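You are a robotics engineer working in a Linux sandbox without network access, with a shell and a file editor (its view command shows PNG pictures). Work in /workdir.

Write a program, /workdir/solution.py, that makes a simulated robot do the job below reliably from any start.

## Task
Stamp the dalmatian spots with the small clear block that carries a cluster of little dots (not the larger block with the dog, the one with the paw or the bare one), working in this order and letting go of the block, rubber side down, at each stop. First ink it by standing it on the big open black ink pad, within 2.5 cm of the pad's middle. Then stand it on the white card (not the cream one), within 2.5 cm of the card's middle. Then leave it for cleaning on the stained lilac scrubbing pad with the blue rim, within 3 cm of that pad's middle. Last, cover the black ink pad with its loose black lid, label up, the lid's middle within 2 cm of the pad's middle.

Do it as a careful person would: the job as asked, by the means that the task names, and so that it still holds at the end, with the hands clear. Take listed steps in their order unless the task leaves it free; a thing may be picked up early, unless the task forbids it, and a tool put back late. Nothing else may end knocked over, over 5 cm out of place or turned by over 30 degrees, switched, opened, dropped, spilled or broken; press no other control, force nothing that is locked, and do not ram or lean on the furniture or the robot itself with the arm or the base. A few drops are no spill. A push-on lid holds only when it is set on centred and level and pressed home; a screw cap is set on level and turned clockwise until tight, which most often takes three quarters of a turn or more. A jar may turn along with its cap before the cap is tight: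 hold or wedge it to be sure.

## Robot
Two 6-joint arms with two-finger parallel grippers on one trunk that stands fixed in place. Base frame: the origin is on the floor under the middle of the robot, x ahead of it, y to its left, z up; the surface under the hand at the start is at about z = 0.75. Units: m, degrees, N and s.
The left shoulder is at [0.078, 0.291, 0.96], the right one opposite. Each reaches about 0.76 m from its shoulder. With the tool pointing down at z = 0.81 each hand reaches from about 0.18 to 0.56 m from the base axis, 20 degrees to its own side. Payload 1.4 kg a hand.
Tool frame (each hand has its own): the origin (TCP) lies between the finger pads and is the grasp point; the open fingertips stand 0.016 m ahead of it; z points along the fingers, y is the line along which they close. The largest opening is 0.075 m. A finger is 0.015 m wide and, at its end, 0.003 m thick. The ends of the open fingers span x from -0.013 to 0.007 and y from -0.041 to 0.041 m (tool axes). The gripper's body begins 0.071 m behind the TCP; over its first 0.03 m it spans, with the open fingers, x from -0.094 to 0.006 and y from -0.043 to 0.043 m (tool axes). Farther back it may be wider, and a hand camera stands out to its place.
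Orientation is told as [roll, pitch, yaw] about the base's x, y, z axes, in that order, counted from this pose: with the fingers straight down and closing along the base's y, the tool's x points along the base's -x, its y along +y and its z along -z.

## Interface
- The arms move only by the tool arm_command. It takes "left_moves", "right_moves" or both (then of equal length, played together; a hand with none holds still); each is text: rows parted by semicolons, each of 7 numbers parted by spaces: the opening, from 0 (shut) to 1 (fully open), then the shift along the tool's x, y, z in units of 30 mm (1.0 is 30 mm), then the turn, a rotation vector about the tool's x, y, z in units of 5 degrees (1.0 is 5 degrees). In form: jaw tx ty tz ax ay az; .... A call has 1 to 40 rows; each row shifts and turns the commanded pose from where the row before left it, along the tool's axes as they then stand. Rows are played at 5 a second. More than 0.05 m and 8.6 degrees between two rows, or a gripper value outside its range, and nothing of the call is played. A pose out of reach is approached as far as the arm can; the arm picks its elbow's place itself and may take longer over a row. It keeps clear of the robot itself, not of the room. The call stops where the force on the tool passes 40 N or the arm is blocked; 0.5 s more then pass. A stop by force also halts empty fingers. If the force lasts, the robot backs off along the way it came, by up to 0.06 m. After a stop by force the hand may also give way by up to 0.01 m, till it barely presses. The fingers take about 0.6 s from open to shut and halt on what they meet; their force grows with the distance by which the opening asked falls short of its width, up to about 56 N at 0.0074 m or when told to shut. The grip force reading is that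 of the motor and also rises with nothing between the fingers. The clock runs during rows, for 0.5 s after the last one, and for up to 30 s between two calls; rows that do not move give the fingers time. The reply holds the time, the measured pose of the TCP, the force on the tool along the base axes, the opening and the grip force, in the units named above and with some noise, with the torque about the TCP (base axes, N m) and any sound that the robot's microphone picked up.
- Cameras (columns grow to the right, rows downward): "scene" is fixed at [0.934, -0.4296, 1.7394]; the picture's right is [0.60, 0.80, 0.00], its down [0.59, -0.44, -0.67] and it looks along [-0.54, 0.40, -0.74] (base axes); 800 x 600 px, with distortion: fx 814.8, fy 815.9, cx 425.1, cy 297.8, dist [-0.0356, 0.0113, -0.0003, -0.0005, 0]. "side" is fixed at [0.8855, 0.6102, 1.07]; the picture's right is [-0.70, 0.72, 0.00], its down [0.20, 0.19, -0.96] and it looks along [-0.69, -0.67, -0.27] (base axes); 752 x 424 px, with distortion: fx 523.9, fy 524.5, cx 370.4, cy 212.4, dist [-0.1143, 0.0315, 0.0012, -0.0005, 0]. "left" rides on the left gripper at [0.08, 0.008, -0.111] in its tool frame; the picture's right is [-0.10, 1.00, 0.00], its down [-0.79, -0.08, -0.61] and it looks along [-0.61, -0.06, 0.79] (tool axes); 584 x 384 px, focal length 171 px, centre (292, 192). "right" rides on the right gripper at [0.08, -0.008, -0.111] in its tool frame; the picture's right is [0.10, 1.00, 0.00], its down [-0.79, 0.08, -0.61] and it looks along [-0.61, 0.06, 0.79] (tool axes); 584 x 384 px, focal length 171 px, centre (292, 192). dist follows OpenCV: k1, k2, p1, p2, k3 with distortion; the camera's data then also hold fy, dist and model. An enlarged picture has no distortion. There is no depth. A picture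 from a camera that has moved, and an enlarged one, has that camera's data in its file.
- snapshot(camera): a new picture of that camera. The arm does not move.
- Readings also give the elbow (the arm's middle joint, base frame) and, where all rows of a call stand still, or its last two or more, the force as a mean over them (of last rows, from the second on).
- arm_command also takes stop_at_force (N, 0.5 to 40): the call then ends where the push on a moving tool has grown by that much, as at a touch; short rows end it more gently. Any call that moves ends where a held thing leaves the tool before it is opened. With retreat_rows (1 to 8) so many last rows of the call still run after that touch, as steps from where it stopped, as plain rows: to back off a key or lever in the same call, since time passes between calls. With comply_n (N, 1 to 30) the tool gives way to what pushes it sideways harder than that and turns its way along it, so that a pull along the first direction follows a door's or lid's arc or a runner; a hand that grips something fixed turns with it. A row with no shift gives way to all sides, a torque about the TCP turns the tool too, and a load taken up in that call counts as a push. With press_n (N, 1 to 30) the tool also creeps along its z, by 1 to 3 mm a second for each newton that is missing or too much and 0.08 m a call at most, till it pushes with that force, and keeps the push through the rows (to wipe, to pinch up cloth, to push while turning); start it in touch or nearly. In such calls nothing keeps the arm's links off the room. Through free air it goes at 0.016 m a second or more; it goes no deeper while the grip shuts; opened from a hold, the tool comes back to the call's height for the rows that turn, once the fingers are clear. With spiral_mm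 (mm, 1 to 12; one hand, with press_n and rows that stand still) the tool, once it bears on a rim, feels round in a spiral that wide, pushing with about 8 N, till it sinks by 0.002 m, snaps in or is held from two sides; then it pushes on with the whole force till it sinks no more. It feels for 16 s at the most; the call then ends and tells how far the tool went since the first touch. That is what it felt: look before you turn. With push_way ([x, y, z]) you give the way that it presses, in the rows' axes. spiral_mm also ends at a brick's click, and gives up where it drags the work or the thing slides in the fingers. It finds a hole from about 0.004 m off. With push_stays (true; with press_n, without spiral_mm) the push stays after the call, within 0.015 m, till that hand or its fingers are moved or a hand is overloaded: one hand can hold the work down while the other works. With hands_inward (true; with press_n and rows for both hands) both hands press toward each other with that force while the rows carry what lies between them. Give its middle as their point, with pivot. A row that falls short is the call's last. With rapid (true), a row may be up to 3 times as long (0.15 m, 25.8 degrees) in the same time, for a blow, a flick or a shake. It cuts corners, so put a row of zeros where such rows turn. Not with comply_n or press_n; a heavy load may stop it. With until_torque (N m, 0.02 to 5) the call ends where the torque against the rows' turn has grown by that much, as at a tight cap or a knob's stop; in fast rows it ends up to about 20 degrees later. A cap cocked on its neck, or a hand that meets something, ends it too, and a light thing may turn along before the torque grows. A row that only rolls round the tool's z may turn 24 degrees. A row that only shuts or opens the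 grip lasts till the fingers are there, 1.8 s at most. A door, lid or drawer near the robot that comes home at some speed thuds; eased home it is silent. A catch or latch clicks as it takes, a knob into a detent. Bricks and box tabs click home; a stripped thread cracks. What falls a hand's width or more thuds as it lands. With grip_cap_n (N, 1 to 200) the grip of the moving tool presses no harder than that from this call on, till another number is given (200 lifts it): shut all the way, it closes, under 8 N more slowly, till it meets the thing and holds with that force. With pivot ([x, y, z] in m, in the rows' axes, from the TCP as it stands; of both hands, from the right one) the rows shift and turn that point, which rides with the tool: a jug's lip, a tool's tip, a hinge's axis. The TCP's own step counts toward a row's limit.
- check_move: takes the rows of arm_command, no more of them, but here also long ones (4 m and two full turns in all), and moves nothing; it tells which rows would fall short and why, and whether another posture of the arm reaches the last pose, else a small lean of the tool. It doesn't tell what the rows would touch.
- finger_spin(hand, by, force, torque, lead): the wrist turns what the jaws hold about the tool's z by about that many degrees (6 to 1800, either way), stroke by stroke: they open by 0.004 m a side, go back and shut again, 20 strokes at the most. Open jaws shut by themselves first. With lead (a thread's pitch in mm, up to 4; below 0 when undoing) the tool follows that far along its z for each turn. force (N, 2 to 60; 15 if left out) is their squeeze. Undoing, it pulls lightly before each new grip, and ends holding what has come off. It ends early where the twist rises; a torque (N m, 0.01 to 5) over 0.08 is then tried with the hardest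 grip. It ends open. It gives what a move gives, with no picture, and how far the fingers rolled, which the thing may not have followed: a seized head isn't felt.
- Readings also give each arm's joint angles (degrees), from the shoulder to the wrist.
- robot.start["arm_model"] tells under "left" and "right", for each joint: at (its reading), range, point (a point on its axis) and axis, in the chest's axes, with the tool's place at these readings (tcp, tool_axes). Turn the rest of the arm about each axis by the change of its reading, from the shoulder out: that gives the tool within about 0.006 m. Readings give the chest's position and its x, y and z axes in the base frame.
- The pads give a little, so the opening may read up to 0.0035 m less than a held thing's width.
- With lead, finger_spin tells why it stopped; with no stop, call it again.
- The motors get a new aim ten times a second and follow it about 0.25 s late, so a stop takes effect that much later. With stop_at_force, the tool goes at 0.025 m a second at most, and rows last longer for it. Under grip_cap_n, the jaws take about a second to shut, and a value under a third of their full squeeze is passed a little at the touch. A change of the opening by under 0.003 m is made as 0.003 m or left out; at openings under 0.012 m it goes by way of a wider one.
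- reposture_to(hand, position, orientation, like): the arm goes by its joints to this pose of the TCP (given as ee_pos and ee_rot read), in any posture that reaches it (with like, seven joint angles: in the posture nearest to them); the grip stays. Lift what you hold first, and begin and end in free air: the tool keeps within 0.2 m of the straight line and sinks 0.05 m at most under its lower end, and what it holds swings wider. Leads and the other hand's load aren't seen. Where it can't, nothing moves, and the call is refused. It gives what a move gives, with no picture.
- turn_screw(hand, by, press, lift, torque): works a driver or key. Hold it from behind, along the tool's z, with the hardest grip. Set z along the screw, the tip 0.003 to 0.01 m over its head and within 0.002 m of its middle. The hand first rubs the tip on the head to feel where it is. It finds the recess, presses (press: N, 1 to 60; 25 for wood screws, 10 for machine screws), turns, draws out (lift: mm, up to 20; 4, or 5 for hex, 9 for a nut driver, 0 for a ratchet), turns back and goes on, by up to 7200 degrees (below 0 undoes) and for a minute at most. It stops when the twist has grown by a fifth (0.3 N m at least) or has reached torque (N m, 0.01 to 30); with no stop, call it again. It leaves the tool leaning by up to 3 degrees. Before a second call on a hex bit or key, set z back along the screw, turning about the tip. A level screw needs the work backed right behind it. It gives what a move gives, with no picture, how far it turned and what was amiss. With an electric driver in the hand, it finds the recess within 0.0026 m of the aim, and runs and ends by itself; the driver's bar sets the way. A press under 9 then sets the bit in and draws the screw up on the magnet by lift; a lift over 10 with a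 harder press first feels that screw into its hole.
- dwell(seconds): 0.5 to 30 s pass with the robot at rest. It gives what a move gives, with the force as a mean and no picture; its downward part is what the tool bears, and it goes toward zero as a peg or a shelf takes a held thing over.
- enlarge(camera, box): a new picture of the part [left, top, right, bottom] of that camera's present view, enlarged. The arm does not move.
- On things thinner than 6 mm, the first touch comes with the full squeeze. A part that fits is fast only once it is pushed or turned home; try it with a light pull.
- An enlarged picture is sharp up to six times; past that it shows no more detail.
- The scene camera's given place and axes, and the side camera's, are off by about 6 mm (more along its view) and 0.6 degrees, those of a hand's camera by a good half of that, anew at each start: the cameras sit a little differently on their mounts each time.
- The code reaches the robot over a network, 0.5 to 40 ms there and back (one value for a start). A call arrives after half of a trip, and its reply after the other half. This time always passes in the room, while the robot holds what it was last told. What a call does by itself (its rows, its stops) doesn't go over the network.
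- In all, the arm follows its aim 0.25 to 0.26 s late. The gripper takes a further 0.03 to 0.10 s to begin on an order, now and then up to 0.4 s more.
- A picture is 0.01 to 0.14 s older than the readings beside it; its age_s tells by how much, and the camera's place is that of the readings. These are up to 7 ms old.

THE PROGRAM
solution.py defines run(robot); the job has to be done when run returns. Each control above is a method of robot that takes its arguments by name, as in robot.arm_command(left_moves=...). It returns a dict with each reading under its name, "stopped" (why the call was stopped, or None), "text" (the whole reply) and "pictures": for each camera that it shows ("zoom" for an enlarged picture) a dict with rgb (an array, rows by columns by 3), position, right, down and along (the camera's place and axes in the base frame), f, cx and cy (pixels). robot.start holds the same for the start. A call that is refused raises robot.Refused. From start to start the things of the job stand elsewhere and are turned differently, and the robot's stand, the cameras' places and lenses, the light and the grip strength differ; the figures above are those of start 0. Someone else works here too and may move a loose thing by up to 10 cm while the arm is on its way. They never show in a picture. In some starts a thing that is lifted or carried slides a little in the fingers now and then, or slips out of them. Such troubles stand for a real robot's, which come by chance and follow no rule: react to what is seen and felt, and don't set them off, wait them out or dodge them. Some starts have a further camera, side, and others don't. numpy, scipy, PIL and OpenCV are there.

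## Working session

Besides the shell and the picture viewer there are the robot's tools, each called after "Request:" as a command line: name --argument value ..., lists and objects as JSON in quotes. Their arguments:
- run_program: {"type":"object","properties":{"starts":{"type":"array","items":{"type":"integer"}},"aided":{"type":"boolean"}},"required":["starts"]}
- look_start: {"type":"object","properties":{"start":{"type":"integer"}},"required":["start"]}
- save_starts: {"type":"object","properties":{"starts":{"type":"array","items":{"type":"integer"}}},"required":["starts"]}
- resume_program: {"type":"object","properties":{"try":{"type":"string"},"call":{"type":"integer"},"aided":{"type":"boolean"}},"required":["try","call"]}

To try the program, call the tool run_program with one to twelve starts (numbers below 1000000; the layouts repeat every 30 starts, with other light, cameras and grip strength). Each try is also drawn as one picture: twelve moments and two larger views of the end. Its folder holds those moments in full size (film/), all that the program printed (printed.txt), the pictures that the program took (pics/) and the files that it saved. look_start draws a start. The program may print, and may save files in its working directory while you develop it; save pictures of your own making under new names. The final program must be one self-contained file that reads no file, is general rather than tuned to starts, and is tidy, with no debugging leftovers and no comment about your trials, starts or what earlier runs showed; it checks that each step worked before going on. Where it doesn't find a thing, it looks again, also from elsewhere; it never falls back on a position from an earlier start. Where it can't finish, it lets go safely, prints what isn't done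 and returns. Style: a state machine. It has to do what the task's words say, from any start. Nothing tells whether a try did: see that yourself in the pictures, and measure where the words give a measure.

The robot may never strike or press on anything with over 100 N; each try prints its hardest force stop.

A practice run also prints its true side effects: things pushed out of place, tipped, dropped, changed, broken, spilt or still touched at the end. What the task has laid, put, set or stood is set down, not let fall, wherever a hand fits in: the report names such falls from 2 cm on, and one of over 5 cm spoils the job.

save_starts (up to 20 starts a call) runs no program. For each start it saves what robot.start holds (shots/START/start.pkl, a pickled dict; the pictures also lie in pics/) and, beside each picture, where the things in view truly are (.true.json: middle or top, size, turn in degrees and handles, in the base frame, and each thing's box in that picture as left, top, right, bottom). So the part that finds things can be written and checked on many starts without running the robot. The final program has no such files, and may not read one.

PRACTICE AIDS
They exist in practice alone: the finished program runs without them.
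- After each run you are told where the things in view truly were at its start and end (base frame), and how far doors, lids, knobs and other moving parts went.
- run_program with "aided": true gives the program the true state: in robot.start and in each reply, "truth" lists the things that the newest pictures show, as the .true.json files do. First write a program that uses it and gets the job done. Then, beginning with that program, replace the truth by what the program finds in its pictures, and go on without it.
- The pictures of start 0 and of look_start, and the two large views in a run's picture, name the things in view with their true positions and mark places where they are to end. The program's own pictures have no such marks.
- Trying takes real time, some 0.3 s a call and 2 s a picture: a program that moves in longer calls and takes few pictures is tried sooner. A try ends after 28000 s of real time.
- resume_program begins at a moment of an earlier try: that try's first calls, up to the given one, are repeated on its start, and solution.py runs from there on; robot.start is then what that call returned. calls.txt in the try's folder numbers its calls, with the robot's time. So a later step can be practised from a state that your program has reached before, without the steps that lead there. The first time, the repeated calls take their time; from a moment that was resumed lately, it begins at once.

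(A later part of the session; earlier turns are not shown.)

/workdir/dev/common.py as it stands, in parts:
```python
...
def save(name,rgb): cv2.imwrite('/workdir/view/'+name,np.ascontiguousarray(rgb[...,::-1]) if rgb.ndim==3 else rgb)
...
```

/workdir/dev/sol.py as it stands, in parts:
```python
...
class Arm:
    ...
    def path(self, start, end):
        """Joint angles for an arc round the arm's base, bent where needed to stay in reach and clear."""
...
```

Request:
run_program --starts '[128,129,130,131,132,133,134,135,136,137,138,139]'

```text
start 128: the program ran to its end; ended at 183 s after 159 calls; force stops 0; side effects: none; picture: runs/019_start128/film.png
truly, at the start (base frame, m): small acrylic block middle [0.515, -0.013, 0.762], turned -162.0 degrees; black ink pad middle [0.504, -0.112, 0.757], turned -107.0 degrees; white card scrap middle [0.583, 0.11, 0.75], its own corners [[0.541, 0.165, 0.75], [0.541, 0.057, 0.75], [0.625, 0.056, 0.75], [0.625, 0.164, 0.75]], 100% lying open; stamp scrubbing pad middle [0.303, 0.177, 0.757], turned -88.0 degrees; black ink pad lid middle [0.316, -0.129, 0.755], turned -90.0 degrees; dog stamp middle [0.672, -0.002, 0.769], turned -90.0 degrees; large acrylic block middle [0.673, -0.003, 0.758], turned 90.0 degrees
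truly, at the end (base frame, m): small acrylic block middle [0.301, 0.179, 0.776], turned -178.0 degrees; black ink pad middle [0.428, -0.067, 0.757], turned -106.0 degrees; white card scrap middle [0.584, 0.111, 0.75], its own corners [[0.543, 0.165, 0.75], [0.542, 0.057, 0.75], [0.626, 0.057, 0.75], [0.627, 0.165, 0.75]], 100% lying open; stamp scrubbing pad middle [0.303, 0.177, 0.757], turned -88.0 degrees; black ink pad lid middle [0.428, -0.065, 0.762], turned -106.0 degrees; stamping platform lid middle [0.545, 0.54, 0.764], turned to -0.3 degrees (shut 0.0, open 180.0); stamping platform middle [0.549, 0.54, 0.759], turned -90.0 degrees; mister pump head middle [0.65, -0.475, 0.861], slid to -0.0 (shut 0.0, open 0.005); bowl stamp middle [0.644, -0.315, 0.756], turned -90.0 degrees; stamp cleaner mister middle [0.65, -0.475, 0.799], turned -90.0 degrees; heat tool switch middle [0.583, -0.601, 0.806], slid to 0.0 (shut 0.0, open 0.014); stamp case lid middle [0.669, -0.315, 0.766], turned to -0.0 degrees (shut 0.0, open 178.0); heat tool middle [0.572, -0.6, 0.775], turned -90.0 degrees; stamp case middle [0.667, -0.315, 0.754], turned -90.0 degrees; heart stamp middle [0.688, -0.355, 0.756], turned -90.0 degrees; bone stamp middle [0.69, -0.273, 0.756], turned -90.0 degrees
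truly, parts that move: stamping platform lid turns from 0 (shut) to 180 (open) degrees: -0.3 at the start, -0.3 to -0.3 on the way, -0.3 at the end; mister pump head slides from 0 (shut) to 5 (open) mm: -0 at the start, -0 to -0 on the way, -0 at the end; heat tool switch slides from 0 (shut) to 14 (open) mm: 0 at the start, 0 to 0 on the way, 0 at the end; stamp case lid turns from 0 (shut) to 178 (open) degrees: -0 at the start, -0 to -0 on the way, -0 at the end

start 129: the program ran to its end; ended at 174 s after 146 calls; force stops 0; side effects: none; picture: runs/019_start129/film.png
truly, at the start (base frame, m): small acrylic block middle [0.585, -0.032, 0.762], turned 175.0 degrees; black ink pad middle [0.472, -0.057, 0.757], turned 18.0 degrees; white card scrap middle [0.583, 0.11, 0.75], its own corners [[0.541, 0.165, 0.75], [0.541, 0.057, 0.75], [0.625, 0.056, 0.75], [0.625, 0.164, 0.75]], 100% lying open; stamp scrubbing pad middle [0.362, 0.214, 0.757], turned -132.0 degrees; black ink pad lid middle [0.32, -0.337, 0.755], turned -90.0 degrees; bowl stamp middle [0.644, -0.315, 0.756], turned -90.0 degrees; dog stamp middle [0.672, -0.002, 0.769], turned -90.0 degrees; large acrylic block middle [0.673, -0.003, 0.758], turned 90.0 degrees; stamp case lid middle [0.669, -0.315, 0.766], turned to -0.0 degrees (shut 0.0, open 178.0); bone stamp middle [0.69, -0.273, 0.756], turned -90.0 degrees; stamp case middle [0.667, -0.315, 0.754], turned -90.0 degrees; heart stamp middle [0.688, -0.355, 0.756], turned -90.0 degrees; mister pump head middle [0.65, -0.475, 0.861], slid to -0.0 (shut 0.0, open 0.005); stamping platform lid middle [0.545, 0.54, 0.764], turned to -0.3 degrees (shut 0.0, open 180.0)
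truly, at the end (base frame, m): small acrylic block middle [0.36, 0.216, 0.776], turned -117.0 degrees; black ink pad middle [0.471, -0.058, 0.757], turned 17.0 degrees; white card scrap middle [0.584, 0.11, 0.75], its own corners [[0.542, 0.164, 0.75], [0.542, 0.056, 0.75], [0.626, 0.056, 0.75], [0.626, 0.164, 0.75]], 100% lying open; stamp scrubbing pad middle [0.363, 0.214, 0.757], turned -132.0 degrees; black ink pad lid middle [0.469, -0.059, 0.762], turned 17.0 degrees; stamping platform lid middle [0.545, 0.54, 0.764], turned to -0.3 degrees (shut 0.0, open 180.0); stamping platform middle [0.549, 0.54, 0.759], turned -90.0 degrees; woof word stamp middle [0.565, 0.535, 0.76], turned 90.0 degrees; mister pump head middle [0.65, -0.475, 0.861], slid to -0.0 (shut 0.0, open 0.005); bowl stamp middle [0.644, -0.315, 0.756], turned -90.0 degrees; stamp cleaner mister middle [0.65, -0.475, 0.799], turned -90.0 degrees; heat tool switch middle [0.583, -0.601, 0.806], slid to 0.0 (shut 0.0, open 0.014); stamp case lid middle [0.669, -0.315, 0.766], turned to -0.0 degrees (shut 0.0, open 178.0); heat tool middle [0.572, -0.6, 0.775], turned -90.0 degrees; stamp case middle [0.667, -0.315, 0.754], turned -90.0 degrees; heart stamp middle [0.688, -0.355, 0.756], turned -90.0 degrees
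truly, parts that move: stamp case lid turns from 0 (shut) to 178 (open) degrees: -0 at the start, -0 to -0 on the way, -0 at the end; mister pump head slides from 0 (shut) to 5 (open) mm: -0 at the start, -0 to -0 on the way, -0 at the end; stamping platform lid turns from 0 (shut) to 180 (open) degrees: -0.3 at the start, -0.3 to -0.3 on the way, -0.3 at the end; heat tool switch slides from 0 (shut) to 14 (open) mm: 0 at the start, 0 to 0 on the way, 0 at the end

start 130: the program ran to its end; ended at 197 s after 170 calls; force stops 0; side effects: none; picture: runs/019_start130/film.png
truly, at the start (base frame, m): small acrylic block middle [0.478, 0.048, 0.762], turned -113.0 degrees; black ink pad middle [0.366, -0.047, 0.757], turned 177.0 degrees; white card scrap middle [0.533, 0.16, 0.75], its own corners [[0.491, 0.215, 0.75], [0.491, 0.107, 0.75], [0.575, 0.106, 0.75], [0.575, 0.214, 0.75]], 100% lying open; stamp scrubbing pad middle [0.212, 0.315, 0.757], turned 26.0 degrees; black ink pad lid middle [0.323, -0.147, 0.755], turned -90.0 degrees; dog stamp middle [0.622, 0.048, 0.769], turned -90.0 degrees; large acrylic block middle [0.623, 0.047, 0.758], turned 90.0 degrees
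truly, at the end (base frame, m): small acrylic block middle [0.214, 0.312, 0.776], turned -176.0 degrees; black ink pad middle [0.366, -0.047, 0.757], turned 177.0 degrees; white card scrap middle [0.532, 0.161, 0.75], its own corners [[0.49, 0.215, 0.75], [0.489, 0.107, 0.75], [0.573, 0.107, 0.75], [0.574, 0.215, 0.75]], 100% lying open; stamp scrubbing pad middle [0.212, 0.315, 0.757], turned 26.0 degrees; black ink pad lid middle [0.364, -0.048, 0.765], turned 177.0 degrees; mister pump head middle [0.6, -0.425, 0.861], slid to -0.0 (shut 0.0, open 0.005); heat tool switch middle [0.533, -0.551, 0.806], slid to 0.0 (shut 0.0, open 0.014); stamp cleaner mister middle [0.6, -0.425, 0.799], turned -90.0 degrees; heat tool middle [0.522, -0.55, 0.775], turned -90.0 degrees; bowl stamp middle [0.594, -0.265, 0.756], turned -90.0 degrees; stamping platform lid middle [0.495, 0.59, 0.764], turned to -0.3 degrees (shut 0.0, open 180.0); stamp case lid middle [0.619, -0.265, 0.766], turned to -0.0 degrees (shut 0.0, open 178.0); stamping platform middle [0.499, 0.59, 0.759], turned -90.0 degrees; woof word stamp middle [0.515, 0.585, 0.76], turned 90.0 degrees; stamp case middle [0.617, -0.265, 0.754], turned -90.0 degrees; sponge middle [0.48, -0.645, 0.766]
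truly, parts that move: stamping platform lid turns from 0 (shut) to 180 (open) degrees: -0.3 at the start, -0.3 to -0.3 on the way, -0.3 at the end; mister pump head slides from 0 (shut) to 5 (open) mm: -0 at the start, -0 to -0 on the way, -0 at the end; heat tool switch slides from 0 (shut) to 14 (open) mm: 0 at the start, 0 to 0 on the way, 0 at the end; stamp case lid turns from 0 (shut) to 178 (open) degrees: -0 at the start, -0 to -0 on the way, -0 at the end

start 131: the program ran to its end; ended at 240 s after 192 calls; force stops 0; side effects: none; picture: runs/019_start131/film.png
truly, at the start (base frame, m): small acrylic block middle [0.543, -0.006, 0.762], turned 157.0 degrees; black ink pad middle [0.52, -0.11, 0.757], turned -48.0 degrees; white card scrap middle [0.583, 0.16, 0.75], its own corners [[0.541, 0.215, 0.75], [0.541, 0.107, 0.75], [0.625, 0.106, 0.75], [0.625, 0.214, 0.75]], 100% lying open; stamp scrubbing pad middle [0.42, 0.276, 0.757], turned 11.0 degrees; black ink pad lid middle [0.352, -0.272, 0.755], turned -90.0 degrees; dog stamp middle [0.672, 0.048, 0.769], turned -90.0 degrees; large acrylic block middle [0.673, 0.047, 0.758], turned 90.0 degrees; bowl stamp middle [0.644, -0.265, 0.756], turned -90.0 degrees; stamp case lid middle [0.669, -0.265, 0.766], turned to -0.0 degrees (shut 0.0, open 178.0); stamp case middle [0.667, -0.265, 0.754], turned -90.0 degrees; bone stamp middle [0.69, -0.223, 0.756], turned -90.0 degrees
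truly, at the end (base frame, m): small acrylic block middle [0.419, 0.277, 0.776], turned 176.0 degrees; black ink pad middle [0.522, -0.111, 0.757], turned -48.0 degrees; white card scrap middle [0.583, 0.16, 0.75], its own corners [[0.541, 0.214, 0.75], [0.541, 0.106, 0.75], [0.625, 0.106, 0.75], [0.625, 0.214, 0.75]], 100% lying open; stamp scrubbing pad middle [0.421, 0.276, 0.757], turned 11.0 degrees; black ink pad lid middle [0.524, -0.113, 0.765], turned -48.0 degrees; mister pump head middle [0.65, -0.425, 0.861], slid to -0.0 (shut 0.0, open 0.005); heat tool switch middle [0.583, -0.551, 0.806], slid to 0.0 (shut 0.0, open 0.014); heat tool middle [0.572, -0.55, 0.775], turned -90.0 degrees; stamp cleaner mister middle [0.65, -0.425, 0.799], turned -90.0 degrees; stamping platform lid middle [0.545, 0.59, 0.764], turned to -0.3 degrees (shut 0.0, open 180.0); stamping platform middle [0.549, 0.59, 0.759], turned -90.0 degrees; bowl stamp middle [0.644, -0.265, 0.756], turned -90.0 degrees; woof word stamp middle [0.565, 0.585, 0.76], turned 90.0 degrees; sponge middle [0.53, -0.645, 0.766]; stamp case lid middle [0.669, -0.265, 0.766], turned to -0.0 degrees (shut 0.0, open 178.0); stamp case middle [0.667, -0.265, 0.754], turned -90.0 degrees
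truly, parts that move: stamp case lid turns from 0 (shut) to 178 (open) degrees: -0 at the start, -0 to -0 on the way, -0 at the end; stamping platform lid turns from 0 (shut) to 180 (open) degrees: -0.3 at the start, -0.3 to -0.3 on the way, -0.3 at the end; mister pump head slides from 0 (shut) to 5 (open) mm: -0 at the start, -0 to -0 on the way, -0 at the end; heat tool switch slides from 0 (shut) to 14 (open) mm: 0 at the start, 0 to 0 on the way, 0 at the end

start 132: the program ran to its end; ended at 207 s after 169 calls; force stops 0; side effects: none; picture: runs/019_start132/film.png
truly, at the start (base frame, m): small acrylic block middle [0.571, 0.115, 0.762], turned 136.0 degrees; black ink pad middle [0.518, 0.06, 0.757], turned -49.0 degrees; white card scrap middle [0.546, 0.208, 0.75], its own corners [[0.478, 0.216, 0.75], [0.554, 0.14, 0.75], [0.614, 0.199, 0.75], [0.538, 0.276, 0.75]], 100% lying open; stamp scrubbing pad middle [0.288, 0.079, 0.757], turned 66.0 degrees; black ink pad lid middle [0.546, -0.291, 0.755], turned -45.0 degrees; stamping platform lid middle [0.215, 0.484, 0.764], turned to -0.3 degrees (shut 0.0, open 180.0); woof word stamp middle [0.233, 0.495, 0.76], turned 135.0 degrees; stamping platform middle [0.218, 0.487, 0.759], turned -45.0 degrees; dog stamp middle [0.688, 0.191, 0.769], turned -45.0 degrees; large acrylic block middle [0.69, 0.191, 0.758], turned 135.0 degrees; kraft card offcut middle [0.4, 0.555, 0.75], its own corners [[0.375, 0.587, 0.75], [0.384, 0.518, 0.75], [0.424, 0.523, 0.75], [0.415, 0.592, 0.75]], 100% lying open; brown ink pad lid middle [0.679, 0.413, 0.768], turned -12.0 degrees; red ink pad lid middle [0.552, 0.545, 0.768], turned -28.0 degrees; brown ink pad middle [0.679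, 0.413, 0.76], turned -12.0 degrees; red ink pad middle [0.552, 0.545, 0.76], turned -28.0 degrees
truly, at the end (base frame, m): small acrylic block middle [0.288, 0.079, 0.776], turned 110.0 degrees; black ink pad middle [0.515, 0.061, 0.757], turned -50.0 degrees; white card scrap middle [0.545, 0.208, 0.75], its own corners [[0.477, 0.216, 0.75], [0.554, 0.14, 0.75], [0.613, 0.2, 0.75], [0.537, 0.276, 0.75]], 100% lying open; stamp scrubbing pad middle [0.289, 0.079, 0.757], turned 66.0 degrees; black ink pad lid middle [0.514, 0.062, 0.762], turned -48.0 degrees; stamping platform lid middle [0.215, 0.484, 0.764], turned to -0.3 degrees (shut 0.0, open 180.0); woof word stamp middle [0.233, 0.495, 0.76], turned 135.0 degrees; stamping platform middle [0.218, 0.487, 0.759], turned -45.0 degrees; kraft card offcut middle [0.4, 0.555, 0.75], its own corners [[0.375, 0.587, 0.75], [0.384, 0.518, 0.75], [0.424, 0.523, 0.75], [0.415, 0.592, 0.75]], 100% lying open; red ink pad lid middle [0.552, 0.545, 0.768], turned -28.0 degrees; red ink pad middle [0.552, 0.545, 0.76], turned -28.0 degrees; red card offcut middle [0.407, 0.675, 0.75], its own corners [[0.359, 0.676, 0.75], [0.443, 0.644, 0.75], [0.454, 0.674, 0.75], [0.37, 0.706, 0.75]], 100% lying open; cream card middle [0.042, 0.58, 0.75], its own corners [[-0.021, 0.586, 0.75], [0.058, 0.517, 0.75], [0.106, 0.573, 0.75], [0.027, 0.642, 0.75]], 100% lying open; blue ink pad lid middle [0.624, 0.508, 0.768], turned -56.0 degrees; blue ink pad middle [0.624, 0.508, 0.76], turned -56.0 degrees; brown ink pad lid middle [0.679, 0.413, 0.768], turned -12.0 degrees
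truly, parts that move: stamping platform lid turns from 0 (shut) to 180 (open) degrees: -0.3 at the start, -0.3 to -0.3 on the way, -0.3 at the end; stamp case lid turns from 0 (shut) to 178 (open) degrees: -0 at the start, -0 to -0 on the way, -0 at the end

start 133: the program ran to its end; ended at 180 s after 151 calls; force stops 0; side effects: none; picture: runs/019_start133/film.png
truly, at the start (base frame, m): small acrylic block middle [0.551, -0.052, 0.762], turned 15.0 degrees; black ink pad middle [0.468, -0.05, 0.757], turned -93.0 degrees; white card scrap middle [0.583, 0.11, 0.75], its own corners [[0.541, 0.165, 0.75], [0.541, 0.057, 0.75], [0.625, 0.056, 0.75], [0.625, 0.164, 0.75]], 100% lying open; stamp scrubbing pad middle [0.347, 0.29, 0.757], turned -165.0 degrees; black ink pad lid middle [0.227, -0.274, 0.755], turned -90.0 degrees; bowl stamp middle [0.644, -0.315, 0.756], turned -90.0 degrees; stamp case lid middle [0.669, -0.315, 0.766], turned to -0.0 degrees (shut 0.0, open 178.0); stamp case middle [0.667, -0.315, 0.754], turned -90.0 degrees; bone stamp middle [0.69, -0.273, 0.756], turned -90.0 degrees; dog stamp middle [0.672, -0.002, 0.769], turned -90.0 degrees; large acrylic block middle [0.673, -0.003, 0.758], turned 90.0 degrees; heart stamp middle [0.688, -0.355, 0.756], turned -90.0 degrees; mister pump head middle [0.65, -0.475, 0.861], slid to -0.0 (shut 0.0, open 0.005); stamp cleaner mister middle [0.65, -0.475, 0.799], turned -90.0 degrees; stamping platform lid middle [0.545, 0.54, 0.764], turned to -0.3 degrees (shut 0.0, open 180.0); stamping platform middle [0.549, 0.54, 0.759], turned -90.0 degrees
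truly, at the end (base frame, m): small acrylic block middle [0.346, 0.289, 0.776], turned 45.0 degrees; black ink pad middle [0.469, -0.052, 0.757], turned -93.0 degrees; white card scrap middle [0.583, 0.11, 0.75], its own corners [[0.542, 0.164, 0.75], [0.541, 0.056, 0.75], [0.625, 0.056, 0.75], [0.626, 0.164, 0.75]], 100% lying open; stamp scrubbing pad middle [0.347, 0.29, 0.757], turned -165.0 degrees; black ink pad lid middle [0.468, -0.053, 0.762], turned -92.0 degrees; stamping platform lid middle [0.545, 0.54, 0.764], turned to -0.3 degrees (shut 0.0, open 180.0); stamping platform middle [0.549, 0.54, 0.759], turned -90.0 degrees; woof word stamp middle [0.565, 0.535, 0.76], turned 90.0 degrees; mister pump head middle [0.65, -0.475, 0.861], slid to -0.0 (shut 0.0, open 0.005); bowl stamp middle [0.644, -0.315, 0.756], turned -90.0 degrees; stamp cleaner mister middle [0.65, -0.475, 0.799], turned -90.0 degrees; heat tool switch middle [0.583, -0.601, 0.806], slid to 0.0 (shut 0.0, open 0.014); stamp case lid middle [0.669, -0.315, 0.766], turned to -0.0 degrees (shut 0.0, open 178.0); heat tool middle [0.572, -0.6, 0.775], turned -90.0 degrees; stamp case middle [0.667, -0.315, 0.754], turned -90.0 degrees
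truly, parts that move: stamp case lid turns from 0 (shut) to 178 (open) degrees: -0 at the start, -0 to -0 on the way, -0 at the end; mister pump head slides from 0 (shut) to 5 (open) mm: -0 at the start, -0 to -0 on the way, -0 at the end; stamping platform lid turns from 0 (shut) to 180 (open) degrees: -0.3 at the start, -0.3 to -0.3 on the way, -0.3 at the end; heat tool switch slides from 0 (shut) to 14 (open) mm: 0 at the start, 0 to 0 on the way, 0 at the end

start 134: the program ran to its end; ended at 190 s after 160 calls; force stops 0; side effects: none; picture: runs/019_start134/film.png
truly, at the start (base frame, m): small acrylic block middle [0.527, -0.028, 0.762], turned 50.0 degrees; black ink pad middle [0.4, -0.091, 0.757], turned -40.0 degrees; white card scrap middle [0.533, 0.06, 0.75], its own corners [[0.491, 0.115, 0.75], [0.491, 0.007, 0.75], [0.575, 0.006, 0.75], [0.575, 0.114, 0.75]], 100% lying open; stamp scrubbing pad middle [0.367, 0.219, 0.757], turned -166.0 degrees; black ink pad lid middle [0.322, -0.33, 0.755], turned -90.0 degrees; dog stamp middle [0.622, -0.052, 0.769], turned -90.0 degrees; large acrylic block middle [0.623, -0.053, 0.758], turned 90.0 degrees; bowl stamp middle [0.594, -0.365, 0.756], turned -90.0 degrees; stamp case lid middle [0.619, -0.365, 0.766], turned to -0.0 degrees (shut 0.0, open 178.0); bone stamp middle [0.64, -0.323, 0.756], turned -90.0 degrees; stamp case middle [0.617, -0.365, 0.754], turned -90.0 degrees; heart stamp middle [0.638, -0.405, 0.756], turned -90.0 degrees; mister pump head middle [0.6, -0.525, 0.861], slid to -0.0 (shut 0.0, open 0.005)
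truly, at the end (base frame, m): small acrylic block middle [0.367, 0.221, 0.776], turned 74.0 degrees; black ink pad middle [0.401, -0.091, 0.757], turned -40.0 degrees; white card scrap middle [0.534, 0.061, 0.75], its own corners [[0.492, 0.115, 0.75], [0.492, 0.007, 0.75], [0.576, 0.007, 0.75], [0.576, 0.115, 0.75]], 100% lying open; stamp scrubbing pad middle [0.368, 0.219, 0.757], turned -166.0 degrees; black ink pad lid middle [0.399, -0.09, 0.765], turned -40.0 degrees; stamping platform lid middle [0.495, 0.49, 0.764], turned to -0.3 degrees (shut 0.0, open 180.0); stamping platform middle [0.499, 0.49, 0.759], turned -90.0 degrees; woof word stamp middle [0.515, 0.485, 0.76], turned 90.0 degrees; bowl stamp middle [0.594, -0.365, 0.756], turned -90.0 degrees; mister pump head middle [0.6, -0.525, 0.861], slid to -0.0 (shut 0.0, open 0.005); stamp case lid middle [0.619, -0.365, 0.766], turned to -0.0 degrees (shut 0.0, open 178.0); stamp case middle [0.617, -0.365, 0.754], turned -90.0 degrees; stamp cleaner mister middle [0.6, -0.525, 0.799], turned -90.0 degrees; bone stamp middle [0.64, -0.323, 0.756], turned -90.0 degrees; heart stamp middle [0.638, -0.405, 0.756], turned -90.0 degrees; heat tool switch middle [0.533, -0.651, 0.806], slid to 0.0 (shut 0.0, open 0.014)
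truly, parts that move: stamp case lid turns from 0 (shut) to 178 (open) degrees: -0 at the start, -0 to -0 on the way, -0 at the end; mister pump head slides from 0 (shut) to 5 (open) mm: -0 at the start, -0 to -0 on the way, -0 at the end; stamping platform lid turns from 0 (shut) to 180 (open) degrees: -0.3 at the start, -0.3 to -0.3 on the way, -0.3 at the end; heat tool switch slides from 0 (shut) to 14 (open) mm: 0 at the start, 0 to 0 on the way, 0 at the end

start 135: the program ran to its end; ended at 195 s after 159 calls; force stops 0; side effects: none; picture: runs/019_start135/film.png
truly, at the start (base frame, m): small acrylic block middle [0.609, -0.075, 0.762], turned -65.0 degrees; black ink pad middle [0.488, -0.18, 0.757], turned 105.0 degrees; white card scrap middle [0.633, 0.11, 0.75], its own corners [[0.591, 0.165, 0.75], [0.591, 0.057, 0.75], [0.675, 0.056, 0.75], [0.675, 0.164, 0.75]], 100% lying open; stamp scrubbing pad middle [0.372, 0.202, 0.757], turned 169.0 degrees; black ink pad lid middle [0.334, -0.222, 0.755], turned -90.0 degrees; bowl stamp middle [0.694, -0.315, 0.756], turned -90.0 degrees; stamp case lid middle [0.719, -0.315, 0.766], turned to -0.0 degrees (shut 0.0, open 178.0); stamp case middle [0.717, -0.315, 0.754], turned -90.0 degrees; bone stamp middle [0.74, -0.273, 0.756], turned -90.0 degrees; mister pump head middle [0.7, -0.475, 0.861], slid to -0.0 (shut 0.0, open 0.005); heart stamp middle [0.738, -0.355, 0.756], turned -90.0 degrees; stamp cleaner mister middle [0.7, -0.475, 0.799], turned -90.0 degrees; dog stamp middle [0.722, -0.002, 0.769], turned -90.0 degrees; large acrylic block middle [0.723, -0.003, 0.758], turned 90.0 degrees
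truly, at the end (base frame, m): small acrylic block middle [0.373, 0.201, 0.776], turned -57.0 degrees; black ink pad middle [0.492, -0.185, 0.757], turned 105.0 degrees; white card scrap middle [0.634, 0.111, 0.75], its own corners [[0.592, 0.165, 0.75], [0.591, 0.057, 0.75], [0.675, 0.057, 0.75], [0.676, 0.165, 0.75]], 100% lying open; stamp scrubbing pad middle [0.372, 0.202, 0.757], turned 169.0 degrees; black ink pad lid middle [0.495, -0.185, 0.765], turned 105.0 degrees; stamping platform lid middle [0.595, 0.54, 0.764], turned to -0.3 degrees (shut 0.0, open 180.0); stamping platform middle [0.599, 0.54, 0.759], turned -90.0 degrees; woof word stamp middle [0.615, 0.535, 0.76], turned 90.0 degrees; mister pump head middle [0.7, -0.475, 0.861], slid to -0.0 (shut 0.0, open 0.005); bowl stamp middle [0.694, -0.315, 0.756], turned -90.0 degrees; heat tool switch middle [0.633, -0.601, 0.806], slid to 0.0 (shut 0.0, open 0.014)
truly, parts that move: stamp case lid turns from 0 (shut) to 178 (open) degrees: -0 at the start, -0 to -0 on the way, -0 at the end; mister pump head slides from 0 (shut) to 5 (open) mm: -0 at the start, -0 to -0 on the way, -0 at the end; stamping platform lid turns from 0 (shut) to 180 (open) degrees: -0.3 at the start, -0.3 to -0.3 on the way, -0.3 at the end; heat tool switch slides from 0 (shut) to 14 (open) mm: 0 at the start, 0 to 0 on the way, 0 at the end

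start 136: the program ran to its end; ended at 172 s after 148 calls; force stops 0; side effects: none; picture: runs/019_start136/film.png
truly, at the start (base frame, m): small acrylic block middle [0.543, -0.123, 0.762], turned -162.0 degrees; black ink pad middle [0.459, -0.001, 0.757], turned -53.0 degrees; white card scrap middle [0.633, 0.06, 0.75], its own corners [[0.591, 0.115, 0.75], [0.591, 0.007, 0.75], [0.675, 0.006, 0.75], [0.675, 0.114, 0.75]], 100% lying open; stamp scrubbing pad middle [0.377, 0.248, 0.757], turned 60.0 degrees; black ink pad lid middle [0.466, -0.285, 0.755], turned -90.0 degrees; dog stamp middle [0.722, -0.052, 0.769], turned -90.0 degrees; large acrylic block middle [0.723, -0.053, 0.758], turned 90.0 degrees
truly, at the end (base frame, m): small acrylic block middle [0.377, 0.248, 0.776], turned -53.0 degrees; black ink pad middle [0.46, -0.003, 0.757], turned -53.0 degrees; white card scrap middle [0.631, 0.061, 0.75], its own corners [[0.59, 0.115, 0.75], [0.588, 0.007, 0.75], [0.672, 0.006, 0.75], [0.674, 0.114, 0.75]], 100% lying open; stamp scrubbing pad middle [0.379, 0.248, 0.757], turned 60.0 degrees; black ink pad lid middle [0.461, -0.001, 0.765], turned -53.0 degrees; stamping platform lid middle [0.595, 0.49, 0.764], turned to -0.3 degrees (shut 0.0, open 180.0); stamping platform middle [0.599, 0.49, 0.759], turned -90.0 degrees; woof word stamp middle [0.615, 0.485, 0.76], turned 90.0 degrees
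truly, parts that move: stamping platform lid turns from 0 (shut) to 180 (open) degrees: -0.3 at the start, -0.3 to -0.3 on the way, -0.3 at the end; mister pump head slides from 0 (shut) to 5 (open) mm: -0 at the start, -0 to -0 on the way, -0 at the end; stamp case lid turns from 0 (shut) to 178 (open) degrees: -0 at the start, -0 to -0 on the way, -0 at the end

start 137: the program ran to its end; ended at 277 s after 207 calls; force stops 0; side effects: none; picture: runs/019_start137/film.png
truly, at the start (base frame, m): small acrylic block middle [0.584, -0.038, 0.762], turned -1.0 degrees; black ink pad middle [0.477, 0.001, 0.757], turned -41.0 degrees; white card scrap middle [0.583, 0.06, 0.75], its own corners [[0.541, 0.115, 0.75], [0.541, 0.007, 0.75], [0.625, 0.006, 0.75], [0.625, 0.114, 0.75]], 100% lying open; stamp scrubbing pad middle [0.359, 0.272, 0.757], turned -86.0 degrees; black ink pad lid middle [0.368, -0.178, 0.755], turned -90.0 degrees; stamping platform lid middle [0.545, 0.49, 0.764], turned to -0.3 degrees (shut 0.0, open 180.0); stamping platform middle [0.549, 0.49, 0.759], turned -90.0 degrees; woof word stamp middle [0.565, 0.485, 0.76], turned 90.0 degrees; dog stamp middle [0.672, -0.052, 0.769], turned -90.0 degrees; large acrylic block middle [0.673, -0.053, 0.758], turned 90.0 degrees
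truly, at the end (base frame, m): small acrylic block middle [0.356, 0.271, 0.776], turned 49.0 degrees; black ink pad middle [0.483, -0.006, 0.757], turned -40.0 degrees; white card scrap middle [0.582, 0.062, 0.75], its own corners [[0.54, 0.116, 0.75], [0.54, 0.008, 0.75], [0.624, 0.008, 0.75], [0.624, 0.116, 0.75]], 100% lying open; stamp scrubbing pad middle [0.359, 0.272, 0.757], turned -86.0 degrees; black ink pad lid middle [0.484, -0.005, 0.762], turned -40.0 degrees; stamping platform lid middle [0.545, 0.49, 0.764], turned to -0.3 degrees (shut 0.0, open 180.0); stamping platform middle [0.549, 0.49, 0.759], turned -90.0 degrees; woof word stamp middle [0.565, 0.485, 0.76], turned 90.0 degrees; bowl stamp middle [0.644, -0.365, 0.756], turned -90.0 degrees; mister pump head middle [0.65, -0.525, 0.861], slid to -0.0 (shut 0.0, open 0.005); stamp case lid middle [0.669, -0.365, 0.766], turned to -0.0 degrees (shut 0.0, open 178.0); stamp case middle [0.667, -0.365, 0.754], turned -90.0 degrees; stamp cleaner mister middle [0.65, -0.525, 0.799], turned -90.0 degrees; cream card middle [0.49, 0.68, 0.75], its own corners [[0.45, 0.73, 0.75], [0.457, 0.625, 0.75], [0.531, 0.63, 0.75], [0.523, 0.735, 0.75]], 100% lying open; bone stamp middle [0.69, -0.323, 0.756], turned -90.0 degrees; heat tool switch middle [0.583, -0.651, 0.806], slid to 0.0 (shut 0.0, open 0.014)
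truly, parts that move: stamping platform lid turns from 0 (shut) to 180 (open) degrees: -0.3 at the start, -0.3 to -0.3 on the way, -0.3 at the end; mister pump head slides from 0 (shut) to 5 (open) mm: -0 at the start, -0 to -0 on the way, -0 at the end; stamp case lid turns from 0 (shut) to 178 (open) degrees: -0 at the start, -0 to -0 on the way, -0 at the end; heat tool switch slides from 0 (shut) to 14 (open) mm: 0 at the start, 0 to 0 on the way, 0 at the end

start 138: the program ran to its end; ended at 179 s after 144 calls; force stops 0; side effects: none; picture: runs/019_start138/film.png
truly, at the start (base frame, m): small acrylic block middle [0.53, 0.012, 0.762], turned 9.0 degrees; black ink pad middle [0.466, -0.139, 0.757], turned 157.0 degrees; white card scrap middle [0.583, 0.11, 0.75], its own corners [[0.541, 0.165, 0.75], [0.541, 0.057, 0.75], [0.625, 0.056, 0.75], [0.625, 0.164, 0.75]], 100% lying open; stamp scrubbing pad middle [0.279, 0.197, 0.757], turned 69.0 degrees; black ink pad lid middle [0.257, -0.109, 0.755], turned -90.0 degrees; dog stamp middle [0.672, -0.002, 0.769], turned -90.0 degrees; large acrylic block middle [0.673, -0.003, 0.758], turned 90.0 degrees
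truly, at the end (base frame, m): small acrylic block middle [0.276, 0.198, 0.776], turned 1.0 degrees; black ink pad middle [0.472, -0.138, 0.757], turned 157.0 degrees; white card scrap middle [0.584, 0.109, 0.75], its own corners [[0.543, 0.164, 0.75], [0.542, 0.056, 0.75], [0.626, 0.055, 0.75], [0.627, 0.163, 0.75]], 100% lying open; stamp scrubbing pad middle [0.279, 0.197, 0.757], turned 69.0 degrees; black ink pad lid middle [0.471, -0.138, 0.762], turned 157.0 degrees; stamping platform lid middle [0.545, 0.54, 0.764], turned to -0.3 degrees (shut 0.0, open 180.0); stamping platform middle [0.549, 0.54, 0.759], turned -90.0 degrees; mister pump head middle [0.65, -0.475, 0.861], slid to -0.0 (shut 0.0, open 0.005); woof word stamp middle [0.565, 0.535, 0.76], turned 90.0 degrees; bowl stamp middle [0.644, -0.315, 0.756], turned -90.0 degrees; heat tool switch middle [0.583, -0.601, 0.806], slid to 0.0 (shut 0.0, open 0.014); stamp cleaner mister middle [0.65, -0.475, 0.799], turned -90.0 degrees; heat tool middle [0.572, -0.6, 0.775], turned -90.0 degrees; stamp case lid middle [0.669, -0.315, 0.766], turned to -0.0 degrees (shut 0.0, open 178.0); stamp case middle [0.667, -0.315, 0.754], turned -90.0 degrees; heart stamp middle [0.688, -0.355, 0.756], turned -90.0 degrees
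truly, parts that move: stamping platform lid turns from 0 (shut) to 180 (open) degrees: -0.3 at the start, -0.3 to -0.3 on the way, -0.3 at the end; mister pump head slides from 0 (shut) to 5 (open) mm: -0 at the start, -0 to -0 on the way, -0 at the end; heat tool switch slides from 0 (shut) to 14 (open) mm: 0 at the start, 0 to 0 on the way, 0 at the end; stamp case lid turns from 0 (shut) to 178 (open) degrees: -0 at the start, -0 to -0 on the way, -0 at the end

start 139: the program ran to its end; ended at 210 s after 168 calls; force stops 0; side effects: none; picture: runs/019_start139/film.png
truly, at the start (base frame, m): small acrylic block middle [0.524, -0.017, 0.762], turned -129.0 degrees; black ink pad middle [0.405, -0.008, 0.757], turned -94.0 degrees; white card scrap middle [0.533, 0.11, 0.75], its own corners [[0.491, 0.165, 0.75], [0.491, 0.057, 0.75], [0.575, 0.056, 0.75], [0.575, 0.164, 0.75]], 100% lying open; stamp scrubbing pad middle [0.376, 0.272, 0.757], turned 31.0 degrees; black ink pad lid middle [0.245, -0.242, 0.755], turned -90.0 degrees; stamp case lid middle [0.619, -0.315, 0.766], turned to -0.0 degrees (shut 0.0, open 178.0); bone stamp middle [0.64, -0.273, 0.756], turned -90.0 degrees; stamp case middle [0.617, -0.315, 0.754], turned -90.0 degrees; dog stamp middle [0.622, -0.002, 0.769], turned -90.0 degrees; large acrylic block middle [0.623, -0.003, 0.758], turned 90.0 degrees; mister pump head middle [0.6, -0.475, 0.861], slid to -0.0 (shut 0.0, open 0.005); stamp cleaner mister middle [0.6, -0.475, 0.799], turned -90.0 degrees
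truly, at the end (base frame, m): small acrylic block middle [0.375, 0.274, 0.776], turned -97.0 degrees; black ink pad middle [0.405, -0.008, 0.757], turned -94.0 degrees; white card scrap middle [0.531, 0.113, 0.75], its own corners [[0.489, 0.167, 0.75], [0.489, 0.059, 0.75], [0.573, 0.059, 0.75], [0.573, 0.167, 0.75]], 100% lying open; stamp scrubbing pad middle [0.376, 0.272, 0.757], turned 31.0 degrees; black ink pad lid middle [0.405, -0.007, 0.762], turned -94.0 degrees; mister pump head middle [0.6, -0.475, 0.861], slid to -0.0 (shut 0.0, open 0.005); stamping platform lid middle [0.495, 0.54, 0.764], turned to -0.3 degrees (shut 0.0, open 180.0); stamping platform middle [0.499, 0.54, 0.759], turned -90.0 degrees; woof word stamp middle [0.515, 0.535, 0.76], turned 90.0 degrees; stamp cleaner mister middle [0.6, -0.475, 0.799], turned -90.0 degrees; stamp case lid middle [0.619, -0.315, 0.766], turned to -0.0 degrees (shut 0.0, open 178.0); heat tool switch middle [0.533, -0.601, 0.806], slid to 0.0 (shut 0.0, open 0.014); stamp case middle [0.617, -0.315, 0.754], turned -90.0 degrees; heat tool middle [0.522, -0.6, 0.775], turned -90.0 degrees; bone stamp middle [0.64, -0.273, 0.756], turned -90.0 degrees; sponge middle [0.48, -0.695, 0.766]
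truly, parts that move: stamp case lid turns from 0 (shut) to 178 (open) degrees: -0 at the start, -0 to -0 on the way, -0 at the end; mister pump head slides from 0 (shut) to 5 (open) mm: -0 at the start, -0 to -0 on the way, -0 at the end; stamping platform lid turns from 0 (shut) to 180 (open) degrees: -0.3 at the start, -0.3 to -0.3 on the way, -0.3 at the end; heat tool switch slides from 0 (shut) to 14 (open) mm: 0 at the start, 0 to 0 on the way, 0 at the end
```

```bash
cd /workdir; cmp solution.py dev/final_v1.py && echo same; ls runs/019_start131; ls runs/019_start131/pics | grep png | tr '\n' ' '; echo; cat runs/019_start131/pics/$(ls runs/019_start131/pics | grep zoom.json | tail -1); echo; awk '{printf "%s%s ", $1, substr($4,1,1)}' runs/019_start131/calls.txt; cat runs/019_start1*/printed.txt
```

```text
same
calls.txt
film
film.png
pics
printed.txt
solution.py
000_left.png 000_right.png 000_scene.png 000_side.png 001_scene.png 002_side.png 005_zoom.png 007_zoom.png 009_zoom.png 012_zoom.png 013_scene.png 014_side.png 015_left.png 016_right.png 017_left.png 018_right.png 019_scene.png 020_side.png 021_scene.png 022_zoom.png 025_right.png 026_zoom.png 028_right.png 029_zoom.png 043_right.png 045_right.png 051_right.png 052_zoom.png 053_scene.png 054_zoom.png 055_left.png 056_zoom.png 057_side.png 058_zoom.png 059_right.png 060_scene.png 061_left.png 062_side.png 063_right.png 064_scene.png 065_right.png 066_zoom.png 067_scene.png 068_zoom.png 072_left.png 073_right.png 074_scene.png 075_side.png 076_scene.png 077_zoom.png 078_zoom.png 079_zoom.png 081_zoom.png 082_zoom.png 084_zoom.png 085_zoom.png 086_zoom.png 088_zoom.png 089_zoom.png 090_zoom.png 091_zoom.png 093_side.png 094_zoom.png 095_zoom.png 097_zoom.png 098_zoom.png 100_zoom.png 101_zoom.png 102_zoom.png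 104_zoom.png 107_right.png 108_right.png 109_zoom.png 111_right.png 115_left.png 116_zoom.png 119_left.png 120_zoom.png 121_scene.png 122_zoom.png 123_right.png 124_zoom.png 125_side.png 126_zoom.png 138_left.png 143_left.png 148_left.png 149_zoom.png 150_left.png 153_left.png 154_zoom.png 156_left.png 157_zoom.png 169_left.png 171_left.png 176_left.png 177_zoom.png 178_left.png 183_right.png 187_right.png 189_right.png 197_right.png 198_scene.png 200_right.png 201_scene.png 202_left.png 203_right.png 204_zoom.png 211_right.png 212_zoom.png 216_scene.png 217_zoom.png 218_scene.png 219_scene.png 220_zoom.png 
{"position": [0.9242, 0.7684, 1.6006], "right": [-0.7751, 0.6319, 0.0], "down": [0.3852, 0.4725, -0.7927], "along": [-0.5009, -0.6144, -0.6096], "f": 4875.4, "cx": 1356.9, "cy": -84.3, "age_s": 0.037}
1s 2s 3a 4e 5a 6e 7a 8e 9a 10e 11s 12s 13s 14s 15s 16s 17s 18s 19s 20e 21a 22s 23e 24a 25s 26e 27a 28a 29a 30a 31a 32a 33a 34a 35a 36a 37s 38a 39s 40a 41a 42a 43a 44s 45e 46s 47e 48s 49e 50s 51e 52s 53s 54s 55s 56s 57s 58s 59e 60s 61e 62a 63a 64s 65s 66s 67s 68s 69e 70e 71e 72e 73e 74e 75e 76e 77e 78e 79e 80e 81s 82e 83e 84e 85e 86e 87e 88e 89e 90a 91s 92s 93e 94a 95s 96a 97a 98s 99e 100a 101s 102e 103s 104e 105s 106e 107s 108e 109a 110a 111a 112a 113a 114a 115a 116a 117a 118s 119a 120a 121a 122s 123a 124a 125a 126a 127s 128e 129s 130a 131s 132e 133a 134s 135e 136a 137a 138a 139a 140a 141a 142a 143a 144a 145s 146a 147s 148a 149a 150a 151a 152s 153e 154s 155a 156a 157a 158s 159a 160a 161s 162a 163s 164a 165a 166a 167a 168a 169a 170s 171s 172a 173s 174s 175s 176s 177e 178a 179a 180a 181a 182a 183a 184s 185e 186a 187a 188s 189e 190s 191s 192e 
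```

```bash
cd /workdir; cat > dev/stops.py <<'E'
import sys,glob,os,re
from PIL import Image,ImageDraw
runs=sorted(glob.glob(f'runs/{sys.argv[1]}_start*'),key=lambda r:int(r.split('start')[1]))
W,H=262,172
cells=[]
for r in runs:
    calls=[l.split()[3][0] for l in open(r+'/calls.txt')]
    pics=[p for p in sorted(glob.glob(r+'/pics/*.png')) if not os.path.basename(p).startswith('000')]
    idx=[i for i,c in enumerate(calls) if c in 'se'];at=dict(zip(idx,pics))
    s=''.join(calls)
    ks=[m.start()+1+4 for m in re.finditer('(?=[se]aaaase)',s)][:3]
    cells.append((r.split('start')[1],[at[k+1] for k in ks]))
rows=(len(cells)+1)//2
im=Image.new('RGB',(6*W+10,rows*H))
for i,(n,ps) in enumerate(cells):
    for j,p in enumerate(ps):
        x,y=(i%2)*(3*W+10)+j*W,(i//2)*H
        im.paste(Image.open(p).resize((W,H),Image.LANCZOS),(x,y));ImageDraw.Draw(im).text((x+3,y+2),n+' '+os.path.basename(p)[:3],fill='yellow')
im.save('view/stops.png')
E
python dev/stops.py 019
```

```text
(no output)
```

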